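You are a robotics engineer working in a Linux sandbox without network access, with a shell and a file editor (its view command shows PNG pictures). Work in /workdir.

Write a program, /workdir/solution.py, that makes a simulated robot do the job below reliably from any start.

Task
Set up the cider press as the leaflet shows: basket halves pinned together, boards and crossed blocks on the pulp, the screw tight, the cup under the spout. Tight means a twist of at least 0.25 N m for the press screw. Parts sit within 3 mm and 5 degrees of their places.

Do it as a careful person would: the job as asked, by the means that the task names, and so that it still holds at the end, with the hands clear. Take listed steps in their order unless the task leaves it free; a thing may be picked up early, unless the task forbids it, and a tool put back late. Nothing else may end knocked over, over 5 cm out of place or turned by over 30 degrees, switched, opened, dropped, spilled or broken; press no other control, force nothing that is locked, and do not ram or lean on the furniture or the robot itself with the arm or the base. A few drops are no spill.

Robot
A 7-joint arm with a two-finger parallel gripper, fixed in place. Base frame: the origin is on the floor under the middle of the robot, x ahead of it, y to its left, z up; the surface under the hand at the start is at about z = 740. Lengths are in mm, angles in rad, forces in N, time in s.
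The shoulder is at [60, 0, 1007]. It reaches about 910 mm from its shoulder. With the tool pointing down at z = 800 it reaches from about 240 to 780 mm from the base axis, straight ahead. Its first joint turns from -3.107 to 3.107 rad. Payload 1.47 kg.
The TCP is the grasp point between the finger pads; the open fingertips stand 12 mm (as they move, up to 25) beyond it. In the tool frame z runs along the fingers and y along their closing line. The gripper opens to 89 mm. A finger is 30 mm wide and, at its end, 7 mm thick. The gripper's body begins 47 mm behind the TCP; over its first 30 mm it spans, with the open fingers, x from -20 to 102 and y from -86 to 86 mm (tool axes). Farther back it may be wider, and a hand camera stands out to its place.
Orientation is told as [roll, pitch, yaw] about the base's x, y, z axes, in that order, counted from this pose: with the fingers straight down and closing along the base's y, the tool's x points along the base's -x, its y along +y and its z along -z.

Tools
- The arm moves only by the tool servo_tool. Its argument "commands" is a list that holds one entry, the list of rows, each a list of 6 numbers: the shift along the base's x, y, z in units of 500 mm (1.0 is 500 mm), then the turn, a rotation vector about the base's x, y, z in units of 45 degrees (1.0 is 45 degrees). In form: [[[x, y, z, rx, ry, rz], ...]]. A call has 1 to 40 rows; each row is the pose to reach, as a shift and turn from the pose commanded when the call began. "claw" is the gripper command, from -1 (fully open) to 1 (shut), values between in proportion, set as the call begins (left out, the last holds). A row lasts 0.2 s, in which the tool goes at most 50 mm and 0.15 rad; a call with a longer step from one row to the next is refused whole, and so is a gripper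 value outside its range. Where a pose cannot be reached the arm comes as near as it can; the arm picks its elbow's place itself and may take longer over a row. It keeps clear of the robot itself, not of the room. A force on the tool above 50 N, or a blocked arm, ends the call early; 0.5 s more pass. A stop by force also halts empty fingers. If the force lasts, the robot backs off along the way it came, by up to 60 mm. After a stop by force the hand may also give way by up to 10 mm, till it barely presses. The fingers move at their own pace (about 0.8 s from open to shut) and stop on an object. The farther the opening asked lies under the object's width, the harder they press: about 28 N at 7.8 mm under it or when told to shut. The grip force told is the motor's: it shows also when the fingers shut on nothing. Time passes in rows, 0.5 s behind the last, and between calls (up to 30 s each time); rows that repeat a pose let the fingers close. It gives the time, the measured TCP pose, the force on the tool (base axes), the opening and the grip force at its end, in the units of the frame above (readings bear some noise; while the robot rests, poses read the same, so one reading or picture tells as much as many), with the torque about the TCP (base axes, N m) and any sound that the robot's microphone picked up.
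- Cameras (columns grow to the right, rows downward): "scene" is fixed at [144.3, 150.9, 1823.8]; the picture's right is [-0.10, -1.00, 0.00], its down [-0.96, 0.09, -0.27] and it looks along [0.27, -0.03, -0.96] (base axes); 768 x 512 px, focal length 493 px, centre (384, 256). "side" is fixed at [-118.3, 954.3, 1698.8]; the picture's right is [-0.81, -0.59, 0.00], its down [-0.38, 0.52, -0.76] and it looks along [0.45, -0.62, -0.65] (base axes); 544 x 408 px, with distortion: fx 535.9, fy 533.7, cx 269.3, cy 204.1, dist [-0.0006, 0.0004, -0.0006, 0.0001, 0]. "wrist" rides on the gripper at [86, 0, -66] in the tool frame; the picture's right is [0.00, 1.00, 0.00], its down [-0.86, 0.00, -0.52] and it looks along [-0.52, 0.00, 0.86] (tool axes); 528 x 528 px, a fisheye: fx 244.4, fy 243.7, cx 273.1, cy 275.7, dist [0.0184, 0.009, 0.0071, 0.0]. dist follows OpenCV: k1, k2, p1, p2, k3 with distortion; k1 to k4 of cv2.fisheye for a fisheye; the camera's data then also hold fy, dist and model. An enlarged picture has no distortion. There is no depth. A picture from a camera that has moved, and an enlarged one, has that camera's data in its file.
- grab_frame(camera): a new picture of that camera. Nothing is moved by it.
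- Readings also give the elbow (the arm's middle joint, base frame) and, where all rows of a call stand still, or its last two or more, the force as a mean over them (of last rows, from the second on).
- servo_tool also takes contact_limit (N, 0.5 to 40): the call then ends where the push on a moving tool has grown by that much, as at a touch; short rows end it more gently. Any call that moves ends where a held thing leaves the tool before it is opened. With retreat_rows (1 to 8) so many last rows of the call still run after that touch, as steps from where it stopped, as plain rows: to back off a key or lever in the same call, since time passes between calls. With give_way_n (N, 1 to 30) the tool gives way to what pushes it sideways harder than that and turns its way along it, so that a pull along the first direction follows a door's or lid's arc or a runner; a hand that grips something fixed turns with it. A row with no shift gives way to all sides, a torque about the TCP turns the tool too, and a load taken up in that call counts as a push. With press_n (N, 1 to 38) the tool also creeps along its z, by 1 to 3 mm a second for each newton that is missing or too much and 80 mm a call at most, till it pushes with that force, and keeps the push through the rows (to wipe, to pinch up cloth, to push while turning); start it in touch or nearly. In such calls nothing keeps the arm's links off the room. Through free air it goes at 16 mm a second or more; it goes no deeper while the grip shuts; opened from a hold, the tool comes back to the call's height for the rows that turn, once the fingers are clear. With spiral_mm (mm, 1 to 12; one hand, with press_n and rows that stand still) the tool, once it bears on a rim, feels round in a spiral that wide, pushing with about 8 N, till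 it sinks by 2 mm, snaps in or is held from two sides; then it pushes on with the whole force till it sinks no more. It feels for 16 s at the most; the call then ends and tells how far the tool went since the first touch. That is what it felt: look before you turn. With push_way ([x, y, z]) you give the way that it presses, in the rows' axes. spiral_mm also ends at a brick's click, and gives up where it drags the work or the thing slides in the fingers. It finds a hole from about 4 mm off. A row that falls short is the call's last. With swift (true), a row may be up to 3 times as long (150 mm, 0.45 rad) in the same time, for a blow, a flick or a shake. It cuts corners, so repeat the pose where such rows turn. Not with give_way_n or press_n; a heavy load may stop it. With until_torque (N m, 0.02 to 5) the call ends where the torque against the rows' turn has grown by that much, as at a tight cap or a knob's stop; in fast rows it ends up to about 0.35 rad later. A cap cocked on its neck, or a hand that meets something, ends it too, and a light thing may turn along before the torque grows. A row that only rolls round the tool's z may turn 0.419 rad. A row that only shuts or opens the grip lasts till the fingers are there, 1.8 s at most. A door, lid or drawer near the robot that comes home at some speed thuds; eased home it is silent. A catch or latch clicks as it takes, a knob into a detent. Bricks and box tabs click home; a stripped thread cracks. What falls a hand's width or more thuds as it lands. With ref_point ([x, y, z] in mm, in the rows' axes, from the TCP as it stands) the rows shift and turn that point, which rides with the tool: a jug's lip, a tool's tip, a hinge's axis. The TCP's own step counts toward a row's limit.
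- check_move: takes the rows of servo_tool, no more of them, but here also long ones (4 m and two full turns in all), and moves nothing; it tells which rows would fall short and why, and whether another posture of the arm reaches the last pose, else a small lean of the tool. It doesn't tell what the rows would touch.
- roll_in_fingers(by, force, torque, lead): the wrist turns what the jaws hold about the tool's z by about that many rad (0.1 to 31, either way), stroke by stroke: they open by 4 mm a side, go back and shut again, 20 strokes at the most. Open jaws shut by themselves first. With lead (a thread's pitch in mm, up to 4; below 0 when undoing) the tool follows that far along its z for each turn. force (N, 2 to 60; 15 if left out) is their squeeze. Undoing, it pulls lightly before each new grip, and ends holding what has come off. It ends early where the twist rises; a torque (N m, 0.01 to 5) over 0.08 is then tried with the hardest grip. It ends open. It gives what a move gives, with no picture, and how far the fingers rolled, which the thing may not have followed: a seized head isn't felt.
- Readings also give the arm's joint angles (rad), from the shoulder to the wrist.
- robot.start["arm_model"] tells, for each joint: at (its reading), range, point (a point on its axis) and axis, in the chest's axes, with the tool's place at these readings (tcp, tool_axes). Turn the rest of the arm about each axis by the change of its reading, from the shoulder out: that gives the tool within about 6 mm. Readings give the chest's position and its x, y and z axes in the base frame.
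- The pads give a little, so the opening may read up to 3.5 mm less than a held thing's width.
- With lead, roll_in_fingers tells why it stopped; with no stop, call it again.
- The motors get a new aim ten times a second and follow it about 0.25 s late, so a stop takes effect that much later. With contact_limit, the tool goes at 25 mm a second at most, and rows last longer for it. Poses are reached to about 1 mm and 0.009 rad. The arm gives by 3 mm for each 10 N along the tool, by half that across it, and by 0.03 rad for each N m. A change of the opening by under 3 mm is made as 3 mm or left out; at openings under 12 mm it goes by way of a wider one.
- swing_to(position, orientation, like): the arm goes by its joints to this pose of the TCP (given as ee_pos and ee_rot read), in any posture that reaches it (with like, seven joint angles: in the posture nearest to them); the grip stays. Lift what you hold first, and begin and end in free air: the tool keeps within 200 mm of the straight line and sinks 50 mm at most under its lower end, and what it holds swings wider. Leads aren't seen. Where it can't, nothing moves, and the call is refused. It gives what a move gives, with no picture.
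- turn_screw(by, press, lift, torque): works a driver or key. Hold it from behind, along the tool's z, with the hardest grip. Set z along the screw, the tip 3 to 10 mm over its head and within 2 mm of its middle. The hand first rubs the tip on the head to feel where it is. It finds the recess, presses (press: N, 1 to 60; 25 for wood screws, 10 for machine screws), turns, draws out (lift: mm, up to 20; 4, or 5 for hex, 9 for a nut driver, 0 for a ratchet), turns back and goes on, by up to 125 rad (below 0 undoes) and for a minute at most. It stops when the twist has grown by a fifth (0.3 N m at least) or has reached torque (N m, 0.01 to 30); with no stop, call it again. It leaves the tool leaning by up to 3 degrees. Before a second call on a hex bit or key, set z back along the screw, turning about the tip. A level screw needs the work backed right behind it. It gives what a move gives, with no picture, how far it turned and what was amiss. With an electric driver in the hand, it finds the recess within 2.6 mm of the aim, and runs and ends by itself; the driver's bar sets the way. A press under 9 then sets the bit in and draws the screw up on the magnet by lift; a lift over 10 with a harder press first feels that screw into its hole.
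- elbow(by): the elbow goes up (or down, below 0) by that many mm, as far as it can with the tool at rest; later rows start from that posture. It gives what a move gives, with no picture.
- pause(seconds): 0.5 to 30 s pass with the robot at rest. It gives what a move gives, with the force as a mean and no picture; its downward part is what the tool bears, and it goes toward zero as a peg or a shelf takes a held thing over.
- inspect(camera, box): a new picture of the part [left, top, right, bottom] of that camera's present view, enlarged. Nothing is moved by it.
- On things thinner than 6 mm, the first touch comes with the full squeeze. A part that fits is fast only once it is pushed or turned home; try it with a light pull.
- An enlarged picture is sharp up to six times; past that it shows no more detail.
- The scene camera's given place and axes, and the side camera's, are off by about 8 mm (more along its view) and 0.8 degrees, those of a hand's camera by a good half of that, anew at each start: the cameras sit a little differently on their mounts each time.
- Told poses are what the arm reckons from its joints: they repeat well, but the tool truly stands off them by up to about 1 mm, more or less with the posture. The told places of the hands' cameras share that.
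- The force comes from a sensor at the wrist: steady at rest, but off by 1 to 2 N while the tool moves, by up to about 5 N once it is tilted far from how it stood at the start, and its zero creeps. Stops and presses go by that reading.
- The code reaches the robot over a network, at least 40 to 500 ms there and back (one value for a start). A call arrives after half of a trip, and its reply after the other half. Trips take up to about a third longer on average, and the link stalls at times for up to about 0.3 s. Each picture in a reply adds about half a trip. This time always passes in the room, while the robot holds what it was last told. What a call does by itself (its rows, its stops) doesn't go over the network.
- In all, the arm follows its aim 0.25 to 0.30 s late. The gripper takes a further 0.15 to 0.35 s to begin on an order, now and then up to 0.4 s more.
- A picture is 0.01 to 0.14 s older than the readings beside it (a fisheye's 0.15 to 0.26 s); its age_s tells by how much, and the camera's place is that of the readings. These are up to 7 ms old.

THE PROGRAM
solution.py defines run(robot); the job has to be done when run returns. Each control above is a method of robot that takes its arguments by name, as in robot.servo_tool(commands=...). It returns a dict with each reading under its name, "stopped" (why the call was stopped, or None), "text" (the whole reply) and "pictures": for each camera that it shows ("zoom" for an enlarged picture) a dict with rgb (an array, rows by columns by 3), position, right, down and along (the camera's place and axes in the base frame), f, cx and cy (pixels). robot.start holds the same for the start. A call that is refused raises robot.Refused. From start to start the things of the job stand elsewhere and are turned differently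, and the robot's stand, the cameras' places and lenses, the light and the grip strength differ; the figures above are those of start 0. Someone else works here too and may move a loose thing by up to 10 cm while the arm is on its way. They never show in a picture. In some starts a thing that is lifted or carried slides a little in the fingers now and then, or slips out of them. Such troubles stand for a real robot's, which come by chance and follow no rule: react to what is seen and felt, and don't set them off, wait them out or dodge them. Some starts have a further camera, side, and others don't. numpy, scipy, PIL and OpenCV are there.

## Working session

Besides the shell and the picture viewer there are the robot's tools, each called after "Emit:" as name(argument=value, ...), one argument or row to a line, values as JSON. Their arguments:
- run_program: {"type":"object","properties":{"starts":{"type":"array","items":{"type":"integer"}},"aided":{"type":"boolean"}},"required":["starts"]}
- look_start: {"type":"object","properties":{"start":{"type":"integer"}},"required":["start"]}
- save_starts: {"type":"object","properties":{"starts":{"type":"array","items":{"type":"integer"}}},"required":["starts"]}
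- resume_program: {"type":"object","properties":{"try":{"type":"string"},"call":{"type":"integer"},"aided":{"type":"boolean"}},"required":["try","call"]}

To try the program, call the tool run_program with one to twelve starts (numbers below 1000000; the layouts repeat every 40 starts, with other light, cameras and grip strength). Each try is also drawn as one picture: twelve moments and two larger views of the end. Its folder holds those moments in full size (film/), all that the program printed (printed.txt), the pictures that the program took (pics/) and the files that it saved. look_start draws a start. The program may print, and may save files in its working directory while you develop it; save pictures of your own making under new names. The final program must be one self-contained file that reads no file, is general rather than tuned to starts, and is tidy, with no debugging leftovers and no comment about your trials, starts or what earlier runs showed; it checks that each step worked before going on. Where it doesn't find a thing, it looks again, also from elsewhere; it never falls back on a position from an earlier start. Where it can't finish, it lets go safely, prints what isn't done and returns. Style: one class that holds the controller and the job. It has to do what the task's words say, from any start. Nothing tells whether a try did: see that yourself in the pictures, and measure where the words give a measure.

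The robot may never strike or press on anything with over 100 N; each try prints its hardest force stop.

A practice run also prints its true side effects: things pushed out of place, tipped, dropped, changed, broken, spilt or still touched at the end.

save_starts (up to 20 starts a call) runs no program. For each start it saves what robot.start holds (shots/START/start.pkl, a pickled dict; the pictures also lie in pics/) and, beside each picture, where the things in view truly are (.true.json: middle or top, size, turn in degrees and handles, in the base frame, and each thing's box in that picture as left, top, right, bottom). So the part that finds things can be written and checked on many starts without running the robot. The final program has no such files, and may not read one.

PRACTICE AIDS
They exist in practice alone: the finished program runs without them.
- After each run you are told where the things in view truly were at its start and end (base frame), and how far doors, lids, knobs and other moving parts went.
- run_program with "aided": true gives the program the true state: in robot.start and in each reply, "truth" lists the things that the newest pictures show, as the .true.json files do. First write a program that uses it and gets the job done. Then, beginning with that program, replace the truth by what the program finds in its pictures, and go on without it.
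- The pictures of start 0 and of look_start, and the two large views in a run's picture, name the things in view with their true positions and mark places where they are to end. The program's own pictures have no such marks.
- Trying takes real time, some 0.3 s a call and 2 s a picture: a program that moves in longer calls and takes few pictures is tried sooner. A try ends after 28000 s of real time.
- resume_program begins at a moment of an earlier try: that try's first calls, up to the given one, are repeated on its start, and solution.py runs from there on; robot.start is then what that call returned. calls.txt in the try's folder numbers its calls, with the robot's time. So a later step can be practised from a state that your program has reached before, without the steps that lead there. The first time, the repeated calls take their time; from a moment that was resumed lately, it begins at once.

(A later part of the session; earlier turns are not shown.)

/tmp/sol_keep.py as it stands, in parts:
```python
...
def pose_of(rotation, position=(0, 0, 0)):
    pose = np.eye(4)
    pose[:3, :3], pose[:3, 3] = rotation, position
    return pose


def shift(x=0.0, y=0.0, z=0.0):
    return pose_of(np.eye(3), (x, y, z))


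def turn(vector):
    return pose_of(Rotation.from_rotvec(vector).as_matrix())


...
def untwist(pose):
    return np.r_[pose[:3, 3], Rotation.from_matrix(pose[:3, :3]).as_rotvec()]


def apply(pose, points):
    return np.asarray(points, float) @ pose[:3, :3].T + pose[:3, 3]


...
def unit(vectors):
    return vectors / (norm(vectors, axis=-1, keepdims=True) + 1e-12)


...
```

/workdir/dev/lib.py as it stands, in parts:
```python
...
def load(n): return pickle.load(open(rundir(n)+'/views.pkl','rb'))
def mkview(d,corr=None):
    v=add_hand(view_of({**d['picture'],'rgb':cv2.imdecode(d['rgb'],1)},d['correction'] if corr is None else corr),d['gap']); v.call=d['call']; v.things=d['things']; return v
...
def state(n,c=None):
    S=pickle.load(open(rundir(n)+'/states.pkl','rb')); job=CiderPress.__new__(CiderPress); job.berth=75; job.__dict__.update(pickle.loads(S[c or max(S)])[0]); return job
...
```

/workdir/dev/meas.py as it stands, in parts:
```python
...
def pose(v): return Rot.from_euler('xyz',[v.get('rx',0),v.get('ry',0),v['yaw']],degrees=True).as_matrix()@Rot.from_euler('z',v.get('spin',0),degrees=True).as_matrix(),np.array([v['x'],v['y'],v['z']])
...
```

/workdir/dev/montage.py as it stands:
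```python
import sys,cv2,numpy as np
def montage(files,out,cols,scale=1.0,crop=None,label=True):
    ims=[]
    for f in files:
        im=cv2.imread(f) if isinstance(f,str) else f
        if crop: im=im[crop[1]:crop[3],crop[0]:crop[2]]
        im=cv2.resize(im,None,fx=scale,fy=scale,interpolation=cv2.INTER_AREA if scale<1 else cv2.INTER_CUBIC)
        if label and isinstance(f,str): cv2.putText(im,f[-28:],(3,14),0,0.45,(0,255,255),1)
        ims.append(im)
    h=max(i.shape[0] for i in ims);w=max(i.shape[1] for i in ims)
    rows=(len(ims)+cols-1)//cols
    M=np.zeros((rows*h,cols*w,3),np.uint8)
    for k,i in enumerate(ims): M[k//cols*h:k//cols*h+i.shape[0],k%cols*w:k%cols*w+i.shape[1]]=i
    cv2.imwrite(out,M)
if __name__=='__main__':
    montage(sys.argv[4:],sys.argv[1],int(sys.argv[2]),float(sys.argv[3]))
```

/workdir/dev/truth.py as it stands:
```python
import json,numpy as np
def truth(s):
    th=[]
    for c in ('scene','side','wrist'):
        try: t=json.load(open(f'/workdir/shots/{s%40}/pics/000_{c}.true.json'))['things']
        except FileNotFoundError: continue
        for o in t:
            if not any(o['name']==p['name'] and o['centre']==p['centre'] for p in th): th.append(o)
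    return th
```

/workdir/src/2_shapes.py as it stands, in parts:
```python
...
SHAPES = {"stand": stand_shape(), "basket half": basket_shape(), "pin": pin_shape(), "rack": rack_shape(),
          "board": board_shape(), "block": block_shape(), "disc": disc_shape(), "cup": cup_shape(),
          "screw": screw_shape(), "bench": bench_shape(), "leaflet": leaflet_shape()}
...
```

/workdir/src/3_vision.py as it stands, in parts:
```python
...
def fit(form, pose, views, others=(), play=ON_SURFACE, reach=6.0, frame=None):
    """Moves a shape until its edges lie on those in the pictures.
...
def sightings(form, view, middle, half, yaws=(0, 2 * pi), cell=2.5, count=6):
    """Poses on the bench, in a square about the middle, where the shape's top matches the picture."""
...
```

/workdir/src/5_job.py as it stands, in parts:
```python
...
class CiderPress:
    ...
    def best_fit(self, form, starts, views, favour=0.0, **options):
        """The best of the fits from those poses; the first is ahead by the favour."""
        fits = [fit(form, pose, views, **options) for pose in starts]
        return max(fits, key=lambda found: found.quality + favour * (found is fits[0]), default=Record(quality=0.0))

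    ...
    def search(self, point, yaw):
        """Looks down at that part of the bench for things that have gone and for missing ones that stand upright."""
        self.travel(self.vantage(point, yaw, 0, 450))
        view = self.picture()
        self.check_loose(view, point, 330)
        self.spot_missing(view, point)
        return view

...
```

View /tmp/m1.png

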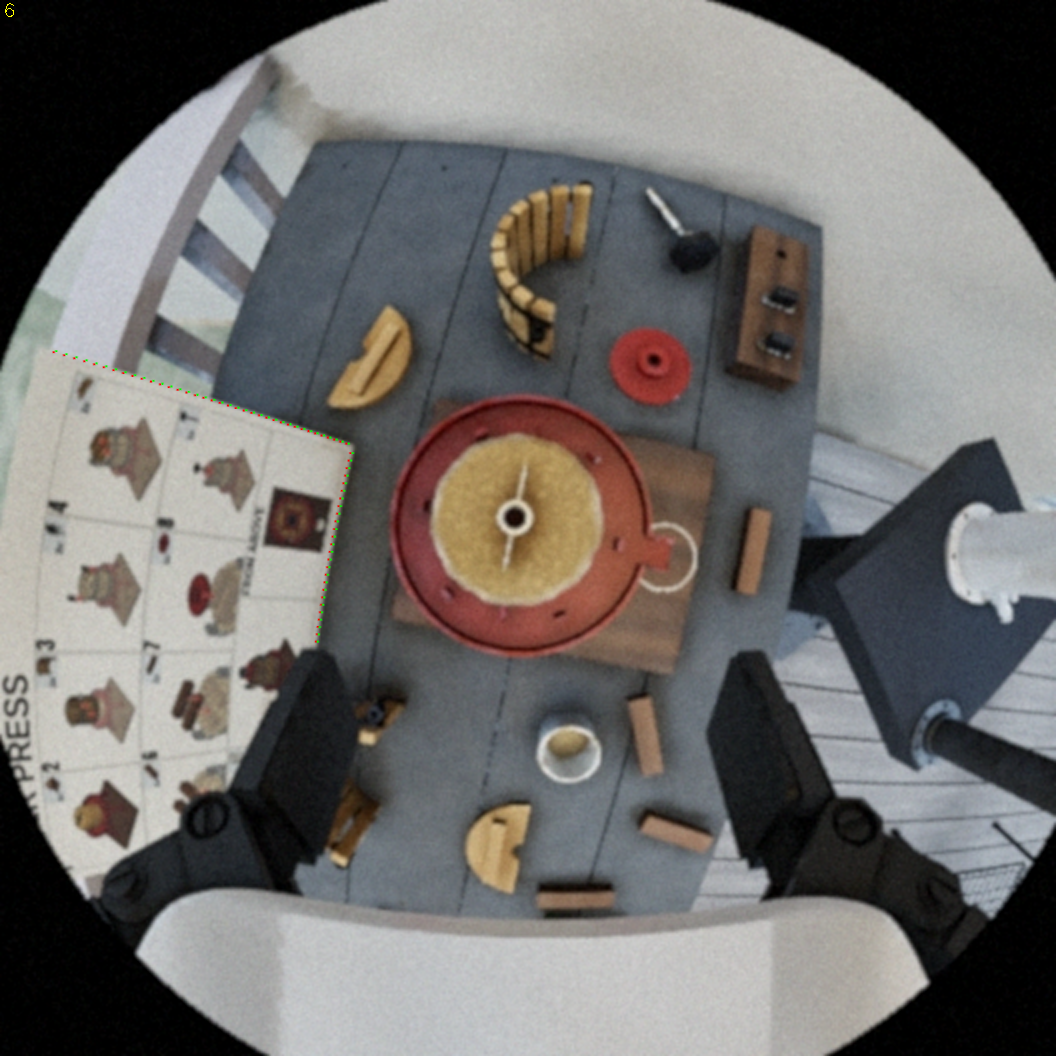

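```bash
cd /workdir/dev; export OMP_NUM_THREADS=1; cat > leafeval.py <<'E'
from lib import *
import lib,os,re
out=[]
for f in sorted(glob.glob('/workdir/runs/*/states.pkl')):
    m=re.search(r'runs/(\d+)_start(\d+)',f); r,s=int(m[1]),int(m[2])
    if r<28: continue
    n=f'{r}_{s}'
    try:
        S=pickle.load(open(f,'rb')); job=state(n,min(S)); V=load(n)
    except Exception as e: continue
    d=[d for d in V[:12] if d['picture']['f']<250 and abs(d['picture']['position'][2]-1210)<8]
    if not d: continue
    v=mkview(d[0],job.correction)
    middle, ahead = job.stand.pose[:3,3], job.ahead; yaw=np.arctan2(ahead[1],ahead[0])
    form=SHAPES['leaflet']; t=time.time()
    starts=[p for p in sightings(form, v, middle + 170 * ahead, 260, (yaw - 0.4, yaw + 0.4), 5) if (p[:3,3]-middle)@ahead>60]
    old=job.best_fit(form,starts,[v],reach=8); t1=time.time()
    F=shift(*middle)@turn(yaw*Z)
    grid=[F@shift(x,y) for x in range(90,300,20) for y in range(-260,261,20)]
    slid=[old.pose@shift(y=y) for y in range(-300,301,20)] if old.quality else []
    new=job.best_fit(form,slid,[v],reach=8); t2=time.time()
    loc=lambda o:(untwist(inv(F)@o.pose)[[0,1,5]]*[1,1,57.3]).round().astype(int) if o.quality else None
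    print(s%40,n,loc(old),round(old.quality,2),'|',loc(new),round(new.quality,2),new.count if new.quality else 0,round(t1-t,1),round(t2-t1,1),flush=True)
E
PYTHONPATH=.:$PYTHONPATH python3 leafeval.py > /tmp/leaf.txt 2>&1; wc -l /tmp/leaf.txt; sort -n /tmp/leaf.txt | cut -c1-90 | awk '{k=$1; if(k!=p||1) print; p=k}' | tr -s ' ' | head -120
```

```text
74 /tmp/leaf.txt
0 32_80 [363 -33 -2] 0.69 | [370 142 -3] 0.7 66 0.1 0.2
0 39_200 [352 -29 -3] 0.54 | [351 -47 -3] 0.64 91 0.2 0.2
1 34_81 [141 -62 2] 0.65 | [141 -62 2] 0.65 93 0.1 0.2
1 35_121 [140 -62 2] 0.89 | [140 -62 2] 0.89 96 0.1 0.2
1 39_201 [141 -62 2] 0.87 | [141 -62 2] 0.87 95 0.1 0.2
2 34_82 [159 -52 4] 0.91 | [159 -52 4] 0.91 93 0.2 0.2
2 38_122 [159 -51 4] 0.91 | [159 -51 4] 0.91 94 0.2 0.3
2 39_202 [159 -52 4] 0.88 | [159 -52 4] 0.88 92 0.2 0.2
3 34_83 [404 17 3] 0.51 | [394 232 2] 0.59 61 0.2 0.2
3 35_123 [384 -92 -2] 0.4 | [ 391 -350 1] 0.61 85 0.2 0.2
3 39_203 [403 50 3] 0.71 | [403 50 3] 0.71 86 0.1 0.2
4 34_84 [ 434 -199 12] 0.55 | [379 50 10] 0.65 86 0.2 0.2
4 38_124 [154 15 10] 0.9 | [154 15 10] 0.9 86 0.1 0.2
4 39_204 [ 426 -155 13] 0.42 | [ 464 -363 11] 0.65 83 0.2 0.2
5 34_85 [145 -75 -1] 0.9 | [146 38 -1] 0.91 78 0.2 0.2
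5 38_125 [145 -75 -1] 0.85 | [145 -75 -1] 0.85 98 0.1 0.2
5 39_205 [146 -74 -1] 0.87 | [146 -74 -1] 0.87 95 0.2 0.2
6 34_86 [ 425 -112 -2] 0.58 | [431 59 -2] 0.64 60 0.1 0.2
6 38_126 [186 -72 -2] 0.89 | [186 -72 -2] 0.89 79 0.1 0.2
6 39_206 [186 -72 -2] 0.73 | [186 -72 -2] 0.73 81 0.2 0.2
7 32_87 [400 -63 -2] 0.64 | [405 108 -2] 0.76 67 0.1 0.2
7 38_127 [404 -71 -2] 0.6 | [409 100 -2] 0.71 61 0.2 0.2
7 39_207 [397 -64 -2] 0.61 | [402 106 -2] 0.77 61 0.1 0.2
8 34_88 [400 -33 -9] 0.68 | [426 137 -9] 0.74 59 0.1 0.2
8 38_128 [387 -35 -8] 0.58 | [387 -35 -8] 0.58 87 0.1 0.2
8 39_208 [165 -11 -8] 0.83 | [165 -11 -8] 0.84 78 0.1 0.2
9 35_89 [430 -32 0] 0.63 | [432 121 0] 0.72 62 0.2 0.2
9 39_209 [445 21 0] 0.62 | [445 136 0] 0.74 66 0.1 0.2
10 35_90 [ 388 -118 -4] 0.44 | [407 146 -4] 0.63 64 0.2 0.2
10 39_210 [ 388 -117 -4] 0.41 | [407 138 -4] 0.61 64 0.2 0.2
11 35_91 [ 378 -133 0] 0.6 | [379 38 -1] 0.68 80 0.2 0.2
11 39_211 [157 -86 0] 0.92 | [157 -86 0] 0.91 93 0.2 0.2
12 32_92 [205 -78 8] 0.93 | [205 -78 8] 0.93 72 0.2 0.2
12 38_212 [205 -78 8] 0.89 | [190 33 8] 0.91 58 0.2 0.2
13 30_93 [401 -43 -6] 0.5 | [418 109 -6] 0.65 66 0.1 0.2
14 35_94 [174 -4 1] 0.86 | [174 -3 1] 0.85 75 0.1 0.2
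15 35_95 [428 -26 0] 0.61 | [429 89 0] 0.72 75 0.1 0.2
15 41_215 [ 188 -261 0] 0.36 | [189 -52 0] 0.9 63 0.2 0.2
16 35_96 [ 394 -159 -1] 0.36 | [ 394 -446 0] 0.64 80 0.1 0.2
16 38_96 [ 392 -135 -2] 0.37 | [ 395 -360 0] 0.62 83 0.2 0.3
17 35_97 [400 -85 -1] 0.46 | [406 136 -1] 0.7 48 0.1 0.2
18 30_98 [ 384 -210 -4] 0.48 | [ 383 -406 -1] 0.7 82 0.1 0.2
18 32_138 [388 -92 -4] 0.55 | [409 167 -3] 0.61 71 0.1 0.2
18 41_218 [ 385 -206 -4] 0.45 | [ 384 -424 -1] 0.63 82 0.2 0.2
19 35_99 [ 148 -107 -5] 0.83 | [158 5 -5] 0.87 61 0.1 0.2
20 30_60 [ 376 -115 0] 0.56 | [375 99 1] 0.72 62 0.2 0.2
20 38_140 [376 -83 1] 0.62 | [374 88 1] 0.65 65 0.2 0.2
21 30_61 [ 408 -167 1] 0.68 | [405 -12 1] 0.67 85 0.2 0.2
21 31_101 [ 173 -121 1] 0.82 | [ 173 -121 1] 0.82 77 0.1 0.2
22 30_62 [158 -73 3] 0.93 | [158 -73 3] 0.93 94 0.1 0.2
23 35_103 [ 157 -114 -8] 0.81 | [173 -2 -8] 0.91 69 0.1 0.2
23 38_143 [ 157 -114 -8] 0.8 | [173 -3 -8] 0.9 61 0.2 0.2
24 30_64 [171 -74 -2] 0.88 | [171 -74 -2] 0.89 83 0.1 0.2
25 35_105 [362 -20 -10] 0.51 | [362 -20 -10] 0.51 88 0.1 0.2
26 30_66 [ 349 -137 -3] 0.6 | [ 349 -137 -3] 0.6 91 0.1 0.2
27 32_107 [440 -72 -2] 0.47 | [446 143 -2] 0.81 49 0.1 0.2
27 34_147 [ 357 -122 0] 0.39 | [ 340 -415 -3] 0.64 78 0.1 0.2
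27 38_187 [ 358 -123 1] 0.36 | [ 341 -417 -3] 0.64 81 0.1 0.2
28 30_68 [148 -56 -6] 0.82 | [160 57 -6] 0.89 54 0.1 0.2
28 38_148 [160 57 -6] 0.88 | [160 57 -6] 0.89 79 0.1 0.2
29 31_69 [ 392 -103 -2] 0.6 | [402 199 -1] 0.68 76 0.1 0.2
30 31_70 [381 17 3] 0.48 | [371 188 3] 0.53 64 0.1 0.2
30 32_110 [387 28 3] 0.63 | [379 185 3] 0.78 61 0.1 0.2
31 31_111 [ 394 -212 0] 0.45 | [ 393 -442 0] 0.67 80 0.1 0.2
32 32_112 [ 418 -229 -3] 0.39 | [ 423 -495 0] 0.68 76 0.1 0.2
33 31_73 [ 397 -116 1] 0.55 | [395 105 0] 0.72 68 0.1 0.2
34 31_74 [411 -26 2] 0.53 | [404 144 3] 0.57 70 0.1 0.2
35 31_75 [ 410 -219 -2] 0.48 | [ 405 -447 -1] 0.7 80 0.1 0.2
36 31_76 [ 396 -124 0] 0.49 | [397 85 0] 0.59 62 0.1 0.2
36 32_116 [ 386 -207 -1] 0.57 | [ 377 -507 -2] 0.74 78 0.1 0.2
37 31_77 [ 367 -258 -2] 0.46 | [ 369 -500 0] 0.65 81 0.1 0.2
37 32_117 [ 381 -194 1] 0.46 | [ 369 -499 0] 0.64 81 0.1 0.2
38 31_78 [ 366 -160 -4] 0.6 | [ 341 -468 -5] 0.69 83 0.1 0.2
39 32_79 [ 400 -165 0] 0.54 | [ 412 -405 2] 0.73 82 0.1 0.2
```

```bash
cd /workdir; sed -n 1,12p src/2_shapes.py; sed -n 20,68p src/3_vision.py; sed -n 94,163p src/3_vision.py; cat dev/world.py | head -50
```

```text
# ---------------------------------------------------------------- models of the things
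# A shape has edges (point, direction, change of colour from left to right), convex solids,
# round shafts (their outline depends on the view) and skin (point, colour).

WOOD, RED, BLACK, PALE, NOT_WOOD = range(5)
ANY, DARKER, BRIGHTER = (0, 0, 0), (-0.6, -0.6, -0.6), (0.6, 0.6, 0.6)
LESS_RED, LESS_WARM = (-1, 1, 0), (-1, 0, 1)


def shape(edges=(), solids=(), shafts=(), skin=(), corners=()):
    return Record(edges=np.reshape(edges, (-1, 9)), solids=list(solids), corners=np.reshape(corners, (-1, 3)),
                  centre=np.array([picture["cx"], picture["cy"]]), size=np.array(rgb.shape[1::-1]),
                  fisheye=picture["dist"] if picture.get("model") == "fisheye" else None,
                  image=np.sqrt(rgb + 10), blurred={}, tones=tones, grey=grey_of(tones),
                  hand=[], hand_corners=[], tiles={})


def grey_of(tones):
    """Brightness, warmth and redness of the plain grey things in a picture."""
    flat = tones[::4, ::4].reshape(-1, 3)
    flat = flat[(flat[:, 0] > 3.8) & (flat[:, 0] < 5.05) & (flat[:, 1] < 0.15) & (flat[:, 1] > -0.45)]
    return np.median(flat, axis=0) if len(flat) > 200 else np.array([4.6, -0.08, -0.03])


def project(view, points):
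    local = (points - view.pose[:3, 3]) @ view.pose[:3, :3]
    if view.fisheye is None:
        return local[..., :2] / np.maximum(local[..., 2:], 1e-3) * view.focal + view.centre
    angle = np.arctan2(norm(local[..., :2], axis=-1), local[..., 2])
    radius = angle * np.polyval([*view.fisheye[::-1], 1], angle ** 2)
    return unit(local[..., :2]) * radius[..., None] * view.focal + view.centre


def in_picture(view, pixels):
    inside = ((pixels > 3) & (pixels < view.size - 4)).all(axis=-1)
    return inside if view.fisheye is None else inside & (norm(pixels - view.centre, axis=-1) < 1.1 * view.focal[0])


def sample(image, pixels):
    pixels = np.clip(pixels, -9, 9999).astype(np.float32)
    return cv2.remap(image, pixels[..., 0], pixels[..., 1], cv2.INTER_LINEAR, borderMode=cv2.BORDER_REPLICATE)


def blurred(view, step):
    """The picture, smoothed for sampling at steps of so many pixels."""
    level = max(1, round(step / 0.6))
    if level not in view.blurred:
        view.blurred[level] = cv2.GaussianBlur(view.image, (0, 0), 0.3 + 0.5 * level)
    return view.blurred[level]


def colours(view, pixels):
    """How well the pixels match each colour class, from 0 to 1."""
    bright, warm, red = np.moveaxis(sample(view.tones, pixels) - view.grey.astype(np.float32), -1, 0)
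    warm = ramp(warm, 0.17, 0.33)
    wood = warm * ramp(red, 0.75, 0.55)
    return np.stack([wood, ramp(red, 0.3, 0.55), ramp(bright, -0.05, -0.35) * (1 - warm / 2),
                     ramp(bright, 0.1, 0.35), 1 - warm])


def scan(view, edges, pose, reach):
    """Measures the contrast in the picture across each edge, out to the reach on either side."""
    points = apply(pose, edges[:, :3])
    pixels = project(view, points)
    slopes = (project(view, points[:, None] + 0.1 * np.eye(3)) - pixels[:, None]) / 0.1
    along = unit(np.einsum("nk,nkj->nj", edges[:, 3:6] @ pose[:3, :3].T, slopes))
    across = along[:, ::-1] * [-1, 1]
    normals = np.einsum("nkj,nj->nk", slopes, across)
    scale = norm(normals, axis=1)
    pixel = 1 / np.median(scale)
    step = max(pixel / 2, reach / 50, 0.12)
    count = max(int(reach / step), 4)
    offsets = step * np.arange(-count - 1, count + 2)
    line = pixels[:, None] + (offsets * scale[:, None])[..., None] * across[:, None]
    image = blurred(view, step / pixel)
    profile = sum(sample(image, line + k * step / pixel * along[:, None]) for k in (-3, 0, 3)) / 3
    change = profile[:, 2:] - profile[:, :-2]
    wanted = np.maximum(np.einsum("nkc,nc->nk", change, edges[:, 6:]), 0)
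    contrast = np.where(edges[:, 6:].any(axis=1)[:, None], wanted, norm(change, axis=2))
    return Record(points=points, normals=unit(normals), offsets=offsets[1:-1], step=step, contrast=contrast)


def nearest_edges(scanned):
    """The offset of the likeliest edge in each scan, and the weight that it deserves."""
    contrast, offsets = scanned.contrast, scanned.offsets
    middle = contrast[:, 1:-1]
    peaks = middle * ((middle >= contrast[:, 2:]) & (middle >= contrast[:, :-2]))
    best = (np.sqrt(peaks) * np.exp(-(offsets[1:-1] / offsets[-1]) ** 2)).argmax(axis=1)
    rows = np.arange(len(best))
    left, top, right = (contrast[rows, best + k] for k in range(3))
    fine = np.clip((left - right) / np.minimum(left - 2 * top + right, -1e-6), -1, 1) * scanned.step / 2
    return offsets[best + 1] + fine, ramp(peaks[rows, best], 0.1, 0.45)


def leverage(scanned, frame):
    """How each edge moves across itself when its shape is twisted in that frame."""
    normals = scanned.normals @ frame[:3, :3]
    return np.c_[normals, np.cross(apply(inv(frame), scanned.points), normals)]


def solve(rows, offsets, weights, play, drift, tolerance):
    """Robust least squares; play holds each unknown near zero, counted from the drift so far."""
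    step = np.zeros(len(play))
    for _ in range(6):
        trust = weights / (1 + ((offsets - rows @ step) / tolerance) ** 2)
        step = np.linalg.solve(rows.T @ (rows * trust[:, None]) + np.diag(1 / play ** 2),
                               rows.T @ (trust * offsets) - drift / play ** 2)
    return step


def best_twist(scans, frame, play, reach):
    """Tries many twists for the best match of edges, then ever closer ones around the best."""
    rows = [leverage(s, frame) for s in scans]
    lever = np.sqrt((np.vstack(rows) ** 2).mean(axis=0)) + 1e-6
    span = np.minimum(2 * play, reach * np.r_[1, 1, 1, 0.5 / lever[3:]])
    spacing = 2200 ** (-1 / max(3, np.sum(span * lever > 1)))
    shares = 2 * SCATTER - 1
    while True:
        merit = 0
        for scanned, row in zip(scans, rows):
            strength = scanned.contrast / (scanned.contrast + 0.35)
            strength = maximum_filter1d(strength, 2 * int(1.1 * spacing * reach / scanned.step) + 1, axis=1)
            columns = np.rint(shares * span @ row.T / scanned.step).astype(int) + strength.shape[1] // 2
            merit = merit + strength[np.arange(len(row)), np.clip(columns, 0, strength.shape[1] - 1)].sum(axis=1)
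        best = shares[np.argsort(-merit * (1 - 0.02 * (shares ** 2).sum(axis=1)))[:22]]
        if spacing < 0.1:
            return best[0] * span
        shares = np.repeat(best, 100, axis=0) + spacing * (3 * SCATTER - 1.5)
        spacing *= 0.6

# true worlds of the 40 layouts for offline planning (furniture and lying screws from the scene picture)
import sys; sys.path.insert(0,'/workdir/dev'); import lib; from lib import *
lib.VERBOSE=False
W={}
for s in range(40):
    st=pickle.load(open(f'/workdir/shots/{s}/start.pkl','rb')); job=CiderPress(Record(start=st))
    T=[(o,*true_pose(o)) for o in truth(s) if o['name'] in NAMES]
    S=[p for o,k,p in T if k=='stand'][0]; S[2,3]=740
    v=view_of(st['pictures']['scene'])
    for it in range(3):
        fs=[(p,fit(SHAPES[k],p,[v],reach=20/(1+2*it))) for o,k,p in T if k in('stand','basket half','rack','disc','board','block')]
        fs=[(p,f) for p,f in fs if f.quality>.45]
        a=np.array([f.pose[:2,3] for p,f in fs]); b=np.array([p[:2,3] for p,f in fs]); ok=norm(a-b-np.median(a-b,axis=0),axis=1)<14; a,b=a[ok],b[ok]
        za,zb=(a-a.mean(0))@[1,1j],(b-b.mean(0))@[1,1j]; m=(zb*za.conj()).sum()/(abs(za)**2).sum()
        c=v.pose[:3,3].copy(); v.pose=shift(*b.mean(0))@turn(np.angle(m)*Z)@shift(*-a.mean(0))@v.pose; v.pose[2,3]+=(abs(m)-1)*1080
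    job.stand=Record(kind='stand',pose=S,seated=True); job.find_furniture([v])
    things=[]
    for o,k,p in T:
        if k=='stand': continue
        if k=='screw' and o['tilt']>20:
            c=np.array(o['centre']); st_=[shift(*c)@turn(a*Z)@turn(radians(o['tilt'])*Y)@shift(z=-61.5) for a in np.arange(0,2*pi,.15)]
            w=add_hand(view_of(st['pictures']['wrist']),89)
            p=max(st_,key=lambda q:fit(SHAPES[k],q,[v],reach=4).quality+fit(SHAPES[k],q,[w],reach=8).quality)
        things.append((k,p))
    W[s]=dict(stand=S,things=things,furniture=job.furniture,bench=getattr(job,'bench',None))
    sc=[p for k,p in things if k=='screw']; B=W[s]['bench']
    print(s,len(things),len(job.furniture),six(B) if B is not None else None,'screw in bench',(apply(inv(B)@sc[0],[[0,0,0],[0,0,115]])[:,:2].round().ravel() if sc and B is not None and not upright(sc[0]) else ''))
pickle.dump(W,open('/workdir/dev/worlds.pkl','wb'))
```

```bash
cd /workdir/dev; export OMP_NUM_THREADS=1; cat > /tmp/l2.py <<'E'
from lib import *
W=pickle.load(open('worlds.pkl','rb'))
form=SHAPES['leaflet']; mid=(form.corners.min(axis=0) + form.corners.max(axis=0)) / 2
T={}
for s,w in W.items():
    S=w['stand']; spout=S[:3,0]; ahead=spout*np.sign(spout@(S[:3,3]-[60,0,0])); F=shift(*S[:3,3])@turn(np.arctan2(ahead[1],ahead[0])*Z)
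    f=w['furniture']
    if len(f)<5: print(s,len(f)); continue
    a,b=apply(inv(F),f[-2].middle),apply(inv(F),f[-1].middle); left=unit(b-a); yaw=np.arctan2(-left[0],left[1])
    o=a-apply(turn(yaw*Z),mid); T[s]=(o[0],o[1],yaw); print(s,np.rint(o[:2]).astype(int),round(yaw*57.3),end=' | ')
pickle.dump(T,open('/tmp/leaftrue.pkl','wb'))
E
PYTHONPATH=.:$PYTHONPATH python3 /tmp/l2.py
```

```text
0 [ 98 -22] -3 | 1 [100 -62] 2 | 2 [119 -49] 4 | 3 [128  33] 3 | 4 [110   8] 10 | 5 [101 -72] 0 | 6 [143 -70] -2 | 7 [120 -40] -2 | 8 [121  -4] -9 | 9 [143 -27] 0 | 10 [110 -12] -5 | 11 [117 -86] 0 | 12 [162 -84] 8 | 13 [121 -23] -6 | 14 [133  -4] 0 | 15 [145 -49] 0 | 16 [140  21] 0 | 17 [113 -22] -2 | 18 [129   3] -3 | 19 [ 109 -106] -5 | 20 [ 98 -58] 1 | 21 [ 128 -118] 1 | 22 [115 -73] 3 | 23 [ 115 -107] -8 | 24 [126 -72] -2 | 25 [360 -17] -5 | 26 [ 92 -83] -3 | 27 [110 -17] -2 | 28 [106 -49] -6 | 29 [124  19] -1 | 30 [112   1] 4 | 31 [90 42] -6 | 32 [153 -64] 0 | 33 [123 -51] 1 | 34 [138 -28] 2 | 35 [146 -22] 1 | 36 [124 -58] 0 | 37 [117 -64] 0 | 38 [109 -33] -5 | 39 [133  54] 3 | 
```

```bash
cd /workdir/dev; export OMP_NUM_THREADS=1; cat > leafeval.py <<'E'
from lib import *
import lib,os,re
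lib.VERBOSE=False
T=pickle.load(open('/tmp/leaftrue.pkl','rb'))
if not os.path.exists('/tmp/leafviews.pkl'):
  L=[]
  for f in sorted(glob.glob('/workdir/runs/*/states.pkl')):
    m=re.search(r'runs/(\d+)_start(\d+)',f); r,s=int(m[1]),int(m[2])
    if r<24: continue
    n=f'{r}_{s}'
    try:
        S=pickle.load(open(f,'rb')); job=state(n,min(S)); V=load(n)
    except Exception as e: continue
    d=[d for d in V[:12] if d['picture']['f']<250 and abs(d['picture']['position'][2]-1210)<8]
    if d: L.append((n,s,d[0],job.correction,job.stand.pose,job.base))
  pickle.dump(L,open('/tmp/leafviews.pkl','wb'))
L=pickle.load(open('/tmp/leafviews.pkl','rb'))
for n,s,d,corr,stand,base in L:
    v=mkview(d,corr); middle=stand[:3,3]; ahead=stand[:3,0]*np.sign(stand[:3,0]@(middle-base)); yaw=np.arctan2(ahead[1],ahead[0])
    form, corner = SHAPES["bench"], middle - 300 * ahead - 450 * np.cross(Z, ahead)
    bench=CiderPress.best_fit(None,form, sightings(form, v, corner, 250, (yaw - 0.3, yaw + 0.3), 5), [v], reach=8)
    form=SHAPES['leaflet']; t=time.time()
    F=shift(*middle)@turn(yaw*Z); B=pose_of(bench.pose[:3,:3],middle) if bench.quality>.25 else F
    fits=[fit(form,B@shift(x,y),[v],reach=10) for x in range(110,241,18) for y in range(-180,121,20)]
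    top=max(f.quality for f in fits)
    new=min((f for f in fits if f.quality>top-.12),key=lambda f:(inv(B)@f.pose)[1,3]); t2=time.time()
    loc=untwist(inv(F)@new.pose)[[0,1,5]]
    print(s%40,n,((loc-T[s%40]-[42,0,0])*[1,1,57.3]).round().astype(int),round(new.quality,2),round(top,2),new.count,round(bench.quality,2),(untwist(inv(bench.pose)@new.pose)[[0,1,5]]*[1,1,57.3]).round().astype(int),round(t2-t,1),flush=True)
E
PYTHONPATH=.:$PYTHONPATH python3 leafeval.py > /tmp/leaf.txt 2>&1; wc -l /tmp/leaf.txt; sort -n /tmp/leaf.txt | cut -c1-90 | tr -s ' ' | head -120
```

```text
96 /tmp/leaf.txt
0 32_80 [93 -7 2] 0.8 0.85 64 0.48 [478 434 -1] 0.8
0 39_200 [ 0 -2 1] 0.99 0.99 69 0.47 [390 440 -3] 0.7
1 34_81 [ 87 -13 1] 0.57 0.65 61 0.46 [519 393 0] 0.7
1 35_121 [-2 0 0] 0.89 0.89 96 0.43 [430 408 -2] 0.7
1 39_201 [-2 0 0] 0.87 0.87 95 0.44 [431 411 -1] 0.7
2 34_82 [-1 -2 0] 0.92 0.92 92 0.52 [466 423 3] 0.7
2 38_122 [-2 -2 0] 0.91 0.91 94 0.5 [325 423 3] 0.8
2 39_202 [-2 -2 0] 0.88 0.88 92 0.42 [331 424 3] 0.7
3 34_83 [ 1 -1 0] 0.76 0.78 52 0.45 [465 485 2] 0.7
3 35_123 [2 0 0] 0.81 0.82 58 0.41 [190 486 2] 0.7
3 39_203 [ 2 -1 0] 1.0 1.0 55 0.43 [325 486 2] 0.7
4 34_84 [3 7 0] 0.88 0.88 76 0.53 [449 446 -1] 0.7
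4 38_124 [2 7 0] 0.9 0.9 86 0.48 [449 443 -1] 0.8
4 39_204 [2 7 1] 0.92 0.92 57 0.44 [309 443 -1] 0.7
5 34_85 [ 1 -3 0] 0.91 0.91 90 0.42 [450 374 0] 0.7
5 38_125 [ 2 -3 0] 0.86 0.86 97 0.41 [450 372 0] 0.8
5 39_205 [ 3 -2 0] 0.87 0.87 95 0.45 [451 376 1] 0.7
6 34_86 [ 1 -2 0] 0.9 0.91 69 0.4 [454 384 0] 0.7
6 38_126 [ 1 -2 0] 0.82 0.89 86 0.42 [317 386 0] 0.8
6 39_206 [ 2 -2 0] 0.74 0.74 79 0.46 [456 387 0] 0.7
7 25_47 [1 0 0] 0.85 0.85 72 0.44 [471 432 0] 0.8
7 32_87 [1 0 1] 0.91 0.91 60 0.46 [470 431 0] 0.7
7 38_127 [ 2 -1 1] 0.91 0.92 55 0.44 [470 431 1] 0.7
7 39_207 [1 0 0] 0.87 0.87 61 0.46 [469 430 0] 0.6
8 34_88 [ 2 -7 0] 0.92 0.92 52 0.51 [396 458 -3] 0.7
8 38_128 [ 1 -8 0] 0.89 0.89 56 0.46 [396 460 -3] 0.8
8 39_208 [ 76 -15 1] 0.67 0.74 56 0.42 [335 457 -3] 0.7
9 35_89 [ 0 -2 0] 0.88 0.88 60 0.41 [331 431 0] 0.7
9 39_209 [ 1 -2 0] 0.89 0.89 57 0.38 [331 431 0] 0.9
10 35_90 [ 1 -3 1] 0.79 0.84 58 0.48 [452 449 -2] 0.7
10 39_210 [ 1 -3 1] 0.93 0.93 58 0.39 [451 450 -2] 0.9
11 35_91 [-2 0 0] 0.87 0.95 72 0.46 [453 396 0] 0.8
11 39_211 [-3 0 -1] 0.91 0.92 93 0.4 [313 395 0] 0.8
12 24_12 [2 5 0] 0.95 0.95 69 0.42 [472 356 2] 0.8
12 25_52 [1 5 0] 0.92 0.92 62 0.43 [471 356 2] 0.8
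12 26_52 [1 5 0] 0.92 0.92 63 0.44 [471 356 2] 0.7
12 32_92 [1 5 0] 0.93 0.93 72 0.43 [470 354 1] 0.7
12 38_212 [1 5 0] 0.89 0.92 76 0.44 [470 354 1] 0.6
13 27_53 [-1 -4 0] 0.79 0.86 63 0.41 [467 445 3] 0.8
13 30_93 [ 0 -4 0] 0.94 0.95 56 0.47 [469 445 2] 0.8
14 24_14 [0 1 0] 0.9 0.9 94 0.43 [328 435 0] 0.9
14 35_94 [-1 1 0] 0.84 0.88 76 0.47 [462 433 0] 0.8
15 27_55 [ 3 -2 0] 0.72 0.79 82 0.43 [333 414 0] 0.8
15 35_95 [ 2 -3 0] 0.95 0.95 60 0.44 [470 412 0] 0.8
15 41_215 [ 3 -3 0] 0.9 0.91 63 0.38 [333 413 0] 0.8
16 27_56 [ 2 -1 1] 0.83 0.88 58 0.4 [464 480 1] 0.8
16 35_96 [2 0 0] 0.97 0.99 53 0.48 [470 480 1] 0.7
16 38_96 [2 0 1] 0.99 0.99 52 0.42 [329 481 1] 0.6
17 27_57 [ 2 -1 1] 0.89 0.91 56 0.51 [470 439 2] 0.7
17 35_97 [ 2 -2 0] 0.84 0.84 54 0.51 [470 439 1] 0.7
18 27_58 [ 1 -4 0] 0.94 0.94 60 0.42 [458 445 -2] 0.7
18 30_98 [ 0 -5 0] 0.92 0.92 53 0.45 [455 444 -2] 0.7
18 32_138 [-1 -6 0] 0.83 0.83 58 0.43 [457 446 -1] 0.8
18 41_218 [-1 -5 0] 0.93 0.93 57 0.4 [321 445 -1] 0.9
19 27_59 [-2 -1 0] 0.86 0.88 75 0.45 [320 364 1] 0.8
19 35_99 [-2 -1 0] 0.83 0.88 79 0.46 [320 364 1] 0.7
20 30_60 [1 1 0] 0.83 0.83 74 0.49 [448 395 -2] 0.7
20 38_140 [2 0 1] 0.91 0.91 58 0.48 [449 383 -2] 0.8
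21 30_61 [ 3 -2 0] 0.88 0.89 76 0.53 [458 338 1] 0.8
21 31_101 [ 3 -3 0] 0.82 0.83 77 0.44 [458 336 1] 0.7
22 30_62 [1 0 0] 0.94 0.96 93 0.48 [450 410 4] 0.8
23 25_63 [ 0 -7 0] 0.86 0.91 76 0.51 [460 386 0] 0.8
23 26_63 [ 0 -7 0] 0.86 0.91 76 0.5 [460 386 0] 0.7
23 35_103 [ 0 -7 0] 0.81 0.91 94 0.51 [459 385 0] 0.8
23 38_143 [ 0 -7 0] 0.8 0.88 85 0.46 [459 385 0] 0.7
24 30_64 [ 4 -2 0] 0.85 0.88 87 0.41 [321 386 -2] 0.8
25 24_25 [-256 17 -4] 0.97 0.97 54 0.5 [441 473 -4] 0.8
25 25_65 [-256 16 -4] 0.73 0.74 68 0.46 [441 471 -4] 0.8
25 35_105 [-256 17 -4] 0.78 0.79 62 0.47 [441 473 -4] 0.8
26 30_66 [ 2 -2 0] 0.95 0.95 72 0.39 [425 353 -4] 0.8
27 24_27 [ 2 -4 0] 0.93 0.95 56 0.53 [473 442 1] 0.8
27 25_67 [ 2 -4 0] 0.92 0.92 61 0.46 [472 442 1] 0.8
27 32_107 [ 3 -4 1] 0.93 0.95 52 0.54 [473 443 2] 0.7
27 34_147 [ 2 -4 1] 0.88 0.92 56 0.49 [473 442 1] 0.7
27 38_187 [ 2 -3 0] 0.88 0.88 60 0.53 [473 442 1] 0.6
28 30_68 [ 0 -6 0] 0.89 0.9 77 0.42 [457 423 -2] 0.9
28 38_148 [-1 -6 0] 0.82 0.89 103 0.41 [459 424 -1] 0.7
29 31_69 [ 1 -1 0] 0.87 0.87 61 0.43 [176 477 -1] 0.8
30 31_70 [-1 -1 0] 0.91 0.91 58 0.47 [330 393 2] 0.8
30 32_110 [-1 0 0] 0.91 0.91 57 0.54 [472 394 2] 0.8
31 26_71 [ 2 -6 0] 0.89 0.91 61 0.44 [284 496 -6] 0.7
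31 31_111 [ 1 -6 0] 0.96 0.98 53 0.42 [284 494 -6] 0.8
32 24_32 [1 0 0] 0.92 0.92 61 0.44 [321 417 0] 0.9
32 25_72 [2 1 0] 0.93 0.93 59 0.51 [456 419 0] 0.8
32 26_72 [2 0 0] 0.93 0.93 59 0.5 [456 420 0] 0.7
32 32_112 [2 0 0] 0.94 0.94 64 0.53 [456 418 0] 0.8
33 31_73 [0 1 0] 0.85 0.85 59 0.46 [459 412 2] 0.7
34 31_74 [0 3 0] 0.95 0.95 59 0.41 [330 432 3] 0.8
35 31_75 [ 2 -1 0] 0.93 0.93 59 0.49 [453 430 2] 0.8
36 31_76 [ 2 -3 0] 0.89 0.89 66 0.47 [459 410 1] 0.9
36 32_116 [ 2 -3 0] 0.8 0.91 81 0.46 [455 404 1] 0.8
37 31_77 [0 3 0] 0.82 0.88 73 0.42 [329 381 0] 0.9
37 32_117 [0 2 1] 0.87 0.88 69 0.5 [469 383 1] 0.8
38 31_78 [ 0 -1 0] 0.88 0.94 67 0.44 [452 470 0] 0.8
39 24_39 [-2 5 0] 0.91 0.91 77 0.48 [321 489 1] 1.0
39 32_79 [-2 5 0] 0.8 0.82 63 0.48 [456 489 1] 0.8
```

```bash
cd /workdir/dev; export OMP_NUM_THREADS=1; sed -i 's/fits=\[fit(form,B@shift(x,y),\[v\],reach=10) for x in range(110,241,18) for y in range(-180,121,20)\]/fits=[fit(form,B@shift(x,y)@turn(a*Z),[v],reach=10) for x in range(100,260,18) for y in range(-200,141,20) for a in (-.07,0,.07)]/; s/key=lambda f:(inv(B)@f.pose)\[1,3\]/key=lambda f:(inv(B)@f.pose)[:2,3].sum()/' leafeval.py; PYTHONPATH=.:$PYTHONPATH python3 leafeval.py > /tmp/leaf.txt 2>&1; tr -d '[]' < /tmp/leaf.txt | awk '($3>6||$3<-6||$4>9||$4<-9||$5>1||$5<-1||$6<0.78)' | sort -n | tr -s ' '
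```

```text
1 34_81 -2 0 0 0.63 0.65 94 0.46 431 411 -1 2.5
6 39_206 2 -2 0 0.68 0.78 86 0.46 456 387 0 2.7
18 32_138 -1 -6 0 0.72 0.84 65 0.43 457 446 -1 2.6
21 31_101 3 -3 0 0.76 0.85 83 0.44 458 337 1 2.7
25 24_25 -256 17 -4 0.97 0.97 54 0.5 441 473 -4 3.2
25 25_65 -256 16 -4 0.74 0.74 67 0.46 441 471 -4 2.8
25 35_105 -256 17 -4 0.78 0.79 62 0.47 441 473 -4 2.6
39 32_79 -2 4 0 0.73 0.85 71 0.48 456 489 1 2.6
```

```bash
cd /workdir; grep -n "self.ahead\|work_area\|self.border\|self.front\|berth\|BERTH\|furniture" src/*.py | cut -c1-170; sed -n 499,505p src/5_job.py; sed -n 549,552p src/5_job.py; sed -n 14,27p src/1_geo.py; cat dev/plansim.py | head -60
```

```text
src/4_parts.py:180:WIDE_BERTH, NARROW_BERTH = 75, 55
src/5_job.py:21:        self.ahead = X
src/5_job.py:26:        self.work_area = None
src/5_job.py:27:        self.border = None
src/5_job.py:28:        self.front = None
src/5_job.py:33:        self.berth = WIDE_BERTH
src/5_job.py:37:        self.furniture = [obstacle(box(-2000, 2000, -2000, 2000, -50, 0, step=2000), shift(z=BENCH_Z)),
src/5_job.py:94:        return self.furniture + [obstacle(SHAPES[t.kind], t.pose) for t in things
src/5_job.py:104:        margins = np.r_[hand.margins, np.zeros(len(load)), 55, 60, np.full(6, self.berth)]
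src/5_job.py:348:    def find_furniture(self, view):
src/5_job.py:351:        self.ahead = ahead = spout * np.sign(spout @ (middle - self.base))
src/5_job.py:353:        del self.furniture[3:]
src/5_job.py:358:            self.furniture.append(obstacle(box(-200, 900, -300, -12, 0, 1200, step=300), bench.pose))
src/5_job.py:363:            self.furniture += [obstacle(form, leaflet.pose @ shift(y=y)) for y in (0, 440)]
src/5_job.py:501:        middle, left = self.stand.pose[:3, 3], np.cross(Z, self.ahead)
src/5_job.py:502:        return [(middle + x * self.ahead + y * left, yaw) for x, y, yaw in (
src/5_job.py:551:        return 200 < norm((ground - self.base)[:2]) < 900 and ground @ self.ahead > self.front
src/5_job.py:568:            self.search(ground, np.copysign(pi / 2, (self.stand.pose[:3, 3] - near) @ np.cross(Z, self.ahead)))
src/5_job.py:586:        """Finds the stand, the camera's true place, the furniture and all parts."""
src/5_job.py:598:            self.find_furniture(wide)
src/5_job.py:606:        self.find_furniture(wide)
src/5_job.py:614:        self.mark_work_area()
src/5_job.py:617:    def mark_work_area(self):
src/5_job.py:621:        self.work_area = solid(points[:, :2], 0, 2000).solids[0]
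src/5_job.py:622:        left = np.cross(Z, self.ahead)
src/5_job.py:623:        self.border = np.r_[left, -10 - (points @ left).max()]
src/5_job.py:624:        self.front = (points @ self.ahead).min() - 100
src/5_job.py:660:        self.travel(self.vantage(self.stand.pose[:3, 3] - 20 * self.ahead, pi, 0, 450))
src/5_job.py:731:        beyond, height = self.border @ body, body[..., 2, :] - BENCH_Z
src/5_job.py:746:            return min(self.ways_in("cup"), key=lambda ways: ways[0] @ self.ahead)[::-1]
src/5_job.py:846:        grid = grid[depth_outside(grid, [self.work_area]) < -20]
src/5_job.py:925:        self.berth = NARROW_BERTH
src/5_job.py:930:        obstacles = self.furniture + [obstacle(SHAPES[t.kind], t.pose) for t in (self.stand, thing)]
src/5_job.py:1122:        self.berth = WIDE_BERTH
src/5_job.py:1186:        room = self.room(self.inverse(tools)[0], self.gap, self.furniture).min(axis=1)
src/5_job.py:1225:        if self.work_area is not None:
src/5_job.py:1241:                if self.work_area is None:
    def lookouts(self):
        """Points on the bench to look down at, each with the turn of the hand to do it in."""
        middle, left = self.stand.pose[:3, 3], np.cross(Z, self.ahead)
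        return [(middle + x * self.ahead + y * left, yaw) for x, y, yaw in (
            (-70, 200, -pi / 2), (-70, -200, pi / 2), (-200, 0, pi / 2), (-150, 330, -pi / 2), (-150, -330, pi / 2),
            (80, 250, pi), (80, -250, pi), (-100, 150, pi / 2), (-100, -150, -pi / 2))]

    def on_bench(self, ground):
        """Whether that point belongs to the part of the bench that the arm can work on."""
        return 200 < norm((ground - self.base)[:2]) < 900 and ground @ self.ahead > self.front

from numpy import pi, radians
from numpy.linalg import inv, norm
from scipy.ndimage import maximum_filter, maximum_filter1d
from scipy.spatial import ConvexHull
from scipy.spatial.transform import Rotation
from scipy.stats import qmc

BENCH_Z = 740.0
X, Y, Z = np.eye(3)
Setback = RuntimeError  # raised where a step does not go as planned


# ---------------------------------------------------------------- poses

import sys; sys.path.insert(0,'/workdir/dev'); import lib; from lib import *
lib.VERBOSE=False
W=pickle.load(open('/workdir/dev/worlds.pkl','rb'))
def world(s):
    st=pickle.load(open(f'/workdir/shots/{s}/start.pkl','rb')); job=CiderPress(Record(start=st)); w=W[s]
    job.stand=Record(kind='stand',pose=w['stand'],seated=True); job.furniture=job.furniture+w['furniture'][2:]; job.bench=w['bench']
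    job.things=[Record(kind=k,pose=p,seated=False) for k,p in w['things']]
    return job
def lean(t): return round(np.degrees(np.arccos(min(1,-t[2,2]))))
def why(job,t,spots):
    import collections
    names=['floor','col','wall','leaf','leaf2','stand']+[x.kind for x in job.things]; G=grips_of(t); obs=job.obstacles()
    tools=[t.pose@g.tool for g in G]; j,s=job.inverse([shift(*job.way_out(t)[-1])@a if b==35 else a@shift(z=-b) for a in tools for b in(0,35,70)]); j=j.reshape(-1,3,7); ok=np.isfinite(s.reshape(-1,3).max(axis=1))
    R=[(job.room(j[k],G[k].opening,obs).min(axis=0),k) for k in np.flatnonzero(ok)]; R.sort(key=lambda r:-r[0].min()); good=[k for r,k in R if r.min()>.3]
    msg=f'   {t.kind} r={norm(t.pose[:2,3]-[60,0]):.0f} grips {len(G)} reach {ok.sum()} free {len(good)} '
    if not good: return msg+str([(lean(G[k].tool),{n:round(v) for n,v in zip(names,r) if v<.3}) for r,k in R[:4]])
    names=['floor','col','wall','leaf','leaf2','stand']+[x.kind for x in job.things if x is not t]; obs=job.obstacles(t); n=SYMMETRY[t.kind]; P=[]
    for sp in spots:
        pr=[(k,turn(2*pi*i/n*Z)) for k in good for i in range(n)]; ways=[(0,0,0),*WAY_IN[t.kind]]
        j,s=job.inverse([job.stand.pose@shift(*w)@sp.pose@a@G[k].tool for k,a in pr for w in ways]); j=j.reshape(len(pr),-1,7); ok=np.isfinite(s.reshape(len(pr),-1).max(axis=1))
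        P+=[(job.room(j[i],G[pr[i][0]].width+7,obs).min(axis=0),pr[i][0]) for i in np.flatnonzero(ok)[:400]]
    P.sort(key=lambda r:-r[0].min())
    return msg+f'leans {sorted({lean(G[k].tool) for k in good})} put reach {len(P)} '+str([(lean(G[k].tool),{n:round(v) for n,v in zip(names,r) if v<.3}) for r,k in P[:3]])
def apply_plan(job,p,out):
    out.append((f'{p.thing.kind[:3]}{p.cost:.1f}/' if p.cost>3.2 or p.thing.kind=='screw' else '')+str(lean(p.grip.tool))+('' if p.spot else 'STAGE'))
    p.thing.pose=shift(z=-13.5*bool(p.spot and p.thing.kind=='screw'))@p.target
    if p.spot: p.spot.thing=p.thing
if __name__=='__main__':
  for s in (map(int,sys.argv[1:]) if len(sys.argv)>1 else range(40)):
    job=world(s); job.ahead=job.stand.pose[:3,0]*np.sign(job.stand.pose[:3,0]@(job.stand.pose[:3,3]-job.base)); job.open_air=job.stand.pose[:3,3]-100*job.ahead; job.mark_work_area(); out=[]; notes=[]; t0=time.time()
    job.plan_ahead()
    for t in job.in_the_way:
        p=job.stopover(t); out.append('early-'+t.kind)
        if np.isfinite(p.cost): apply_plan(job,p,out)
        else: out.append('FAIL')
    if job.nearer: job.stand.pose=job.nearer.pose; job.nearer=None; out.append('PULL')
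    for kind,spots in job.steps:
        for it in range(5):
            loose=job.loose(kind); free=[p for p in spots if p.thing is None]
            if not free or not loose: break
            try: apply_plan(job,job.choose(kind,free),out)
            except Setback:
                out.append(kind[:3].upper()+':XXX'); notes.append(why(job,loose[0],free)); loose[0].pose=job.stand.pose@free[0].pose; loose[0].seated=True; free[0].thing=loose[0]
    print(s,' '.join(out),f't{time.time()-t0:.0f}',*['\n'+n for n in notes],flush=True)
```

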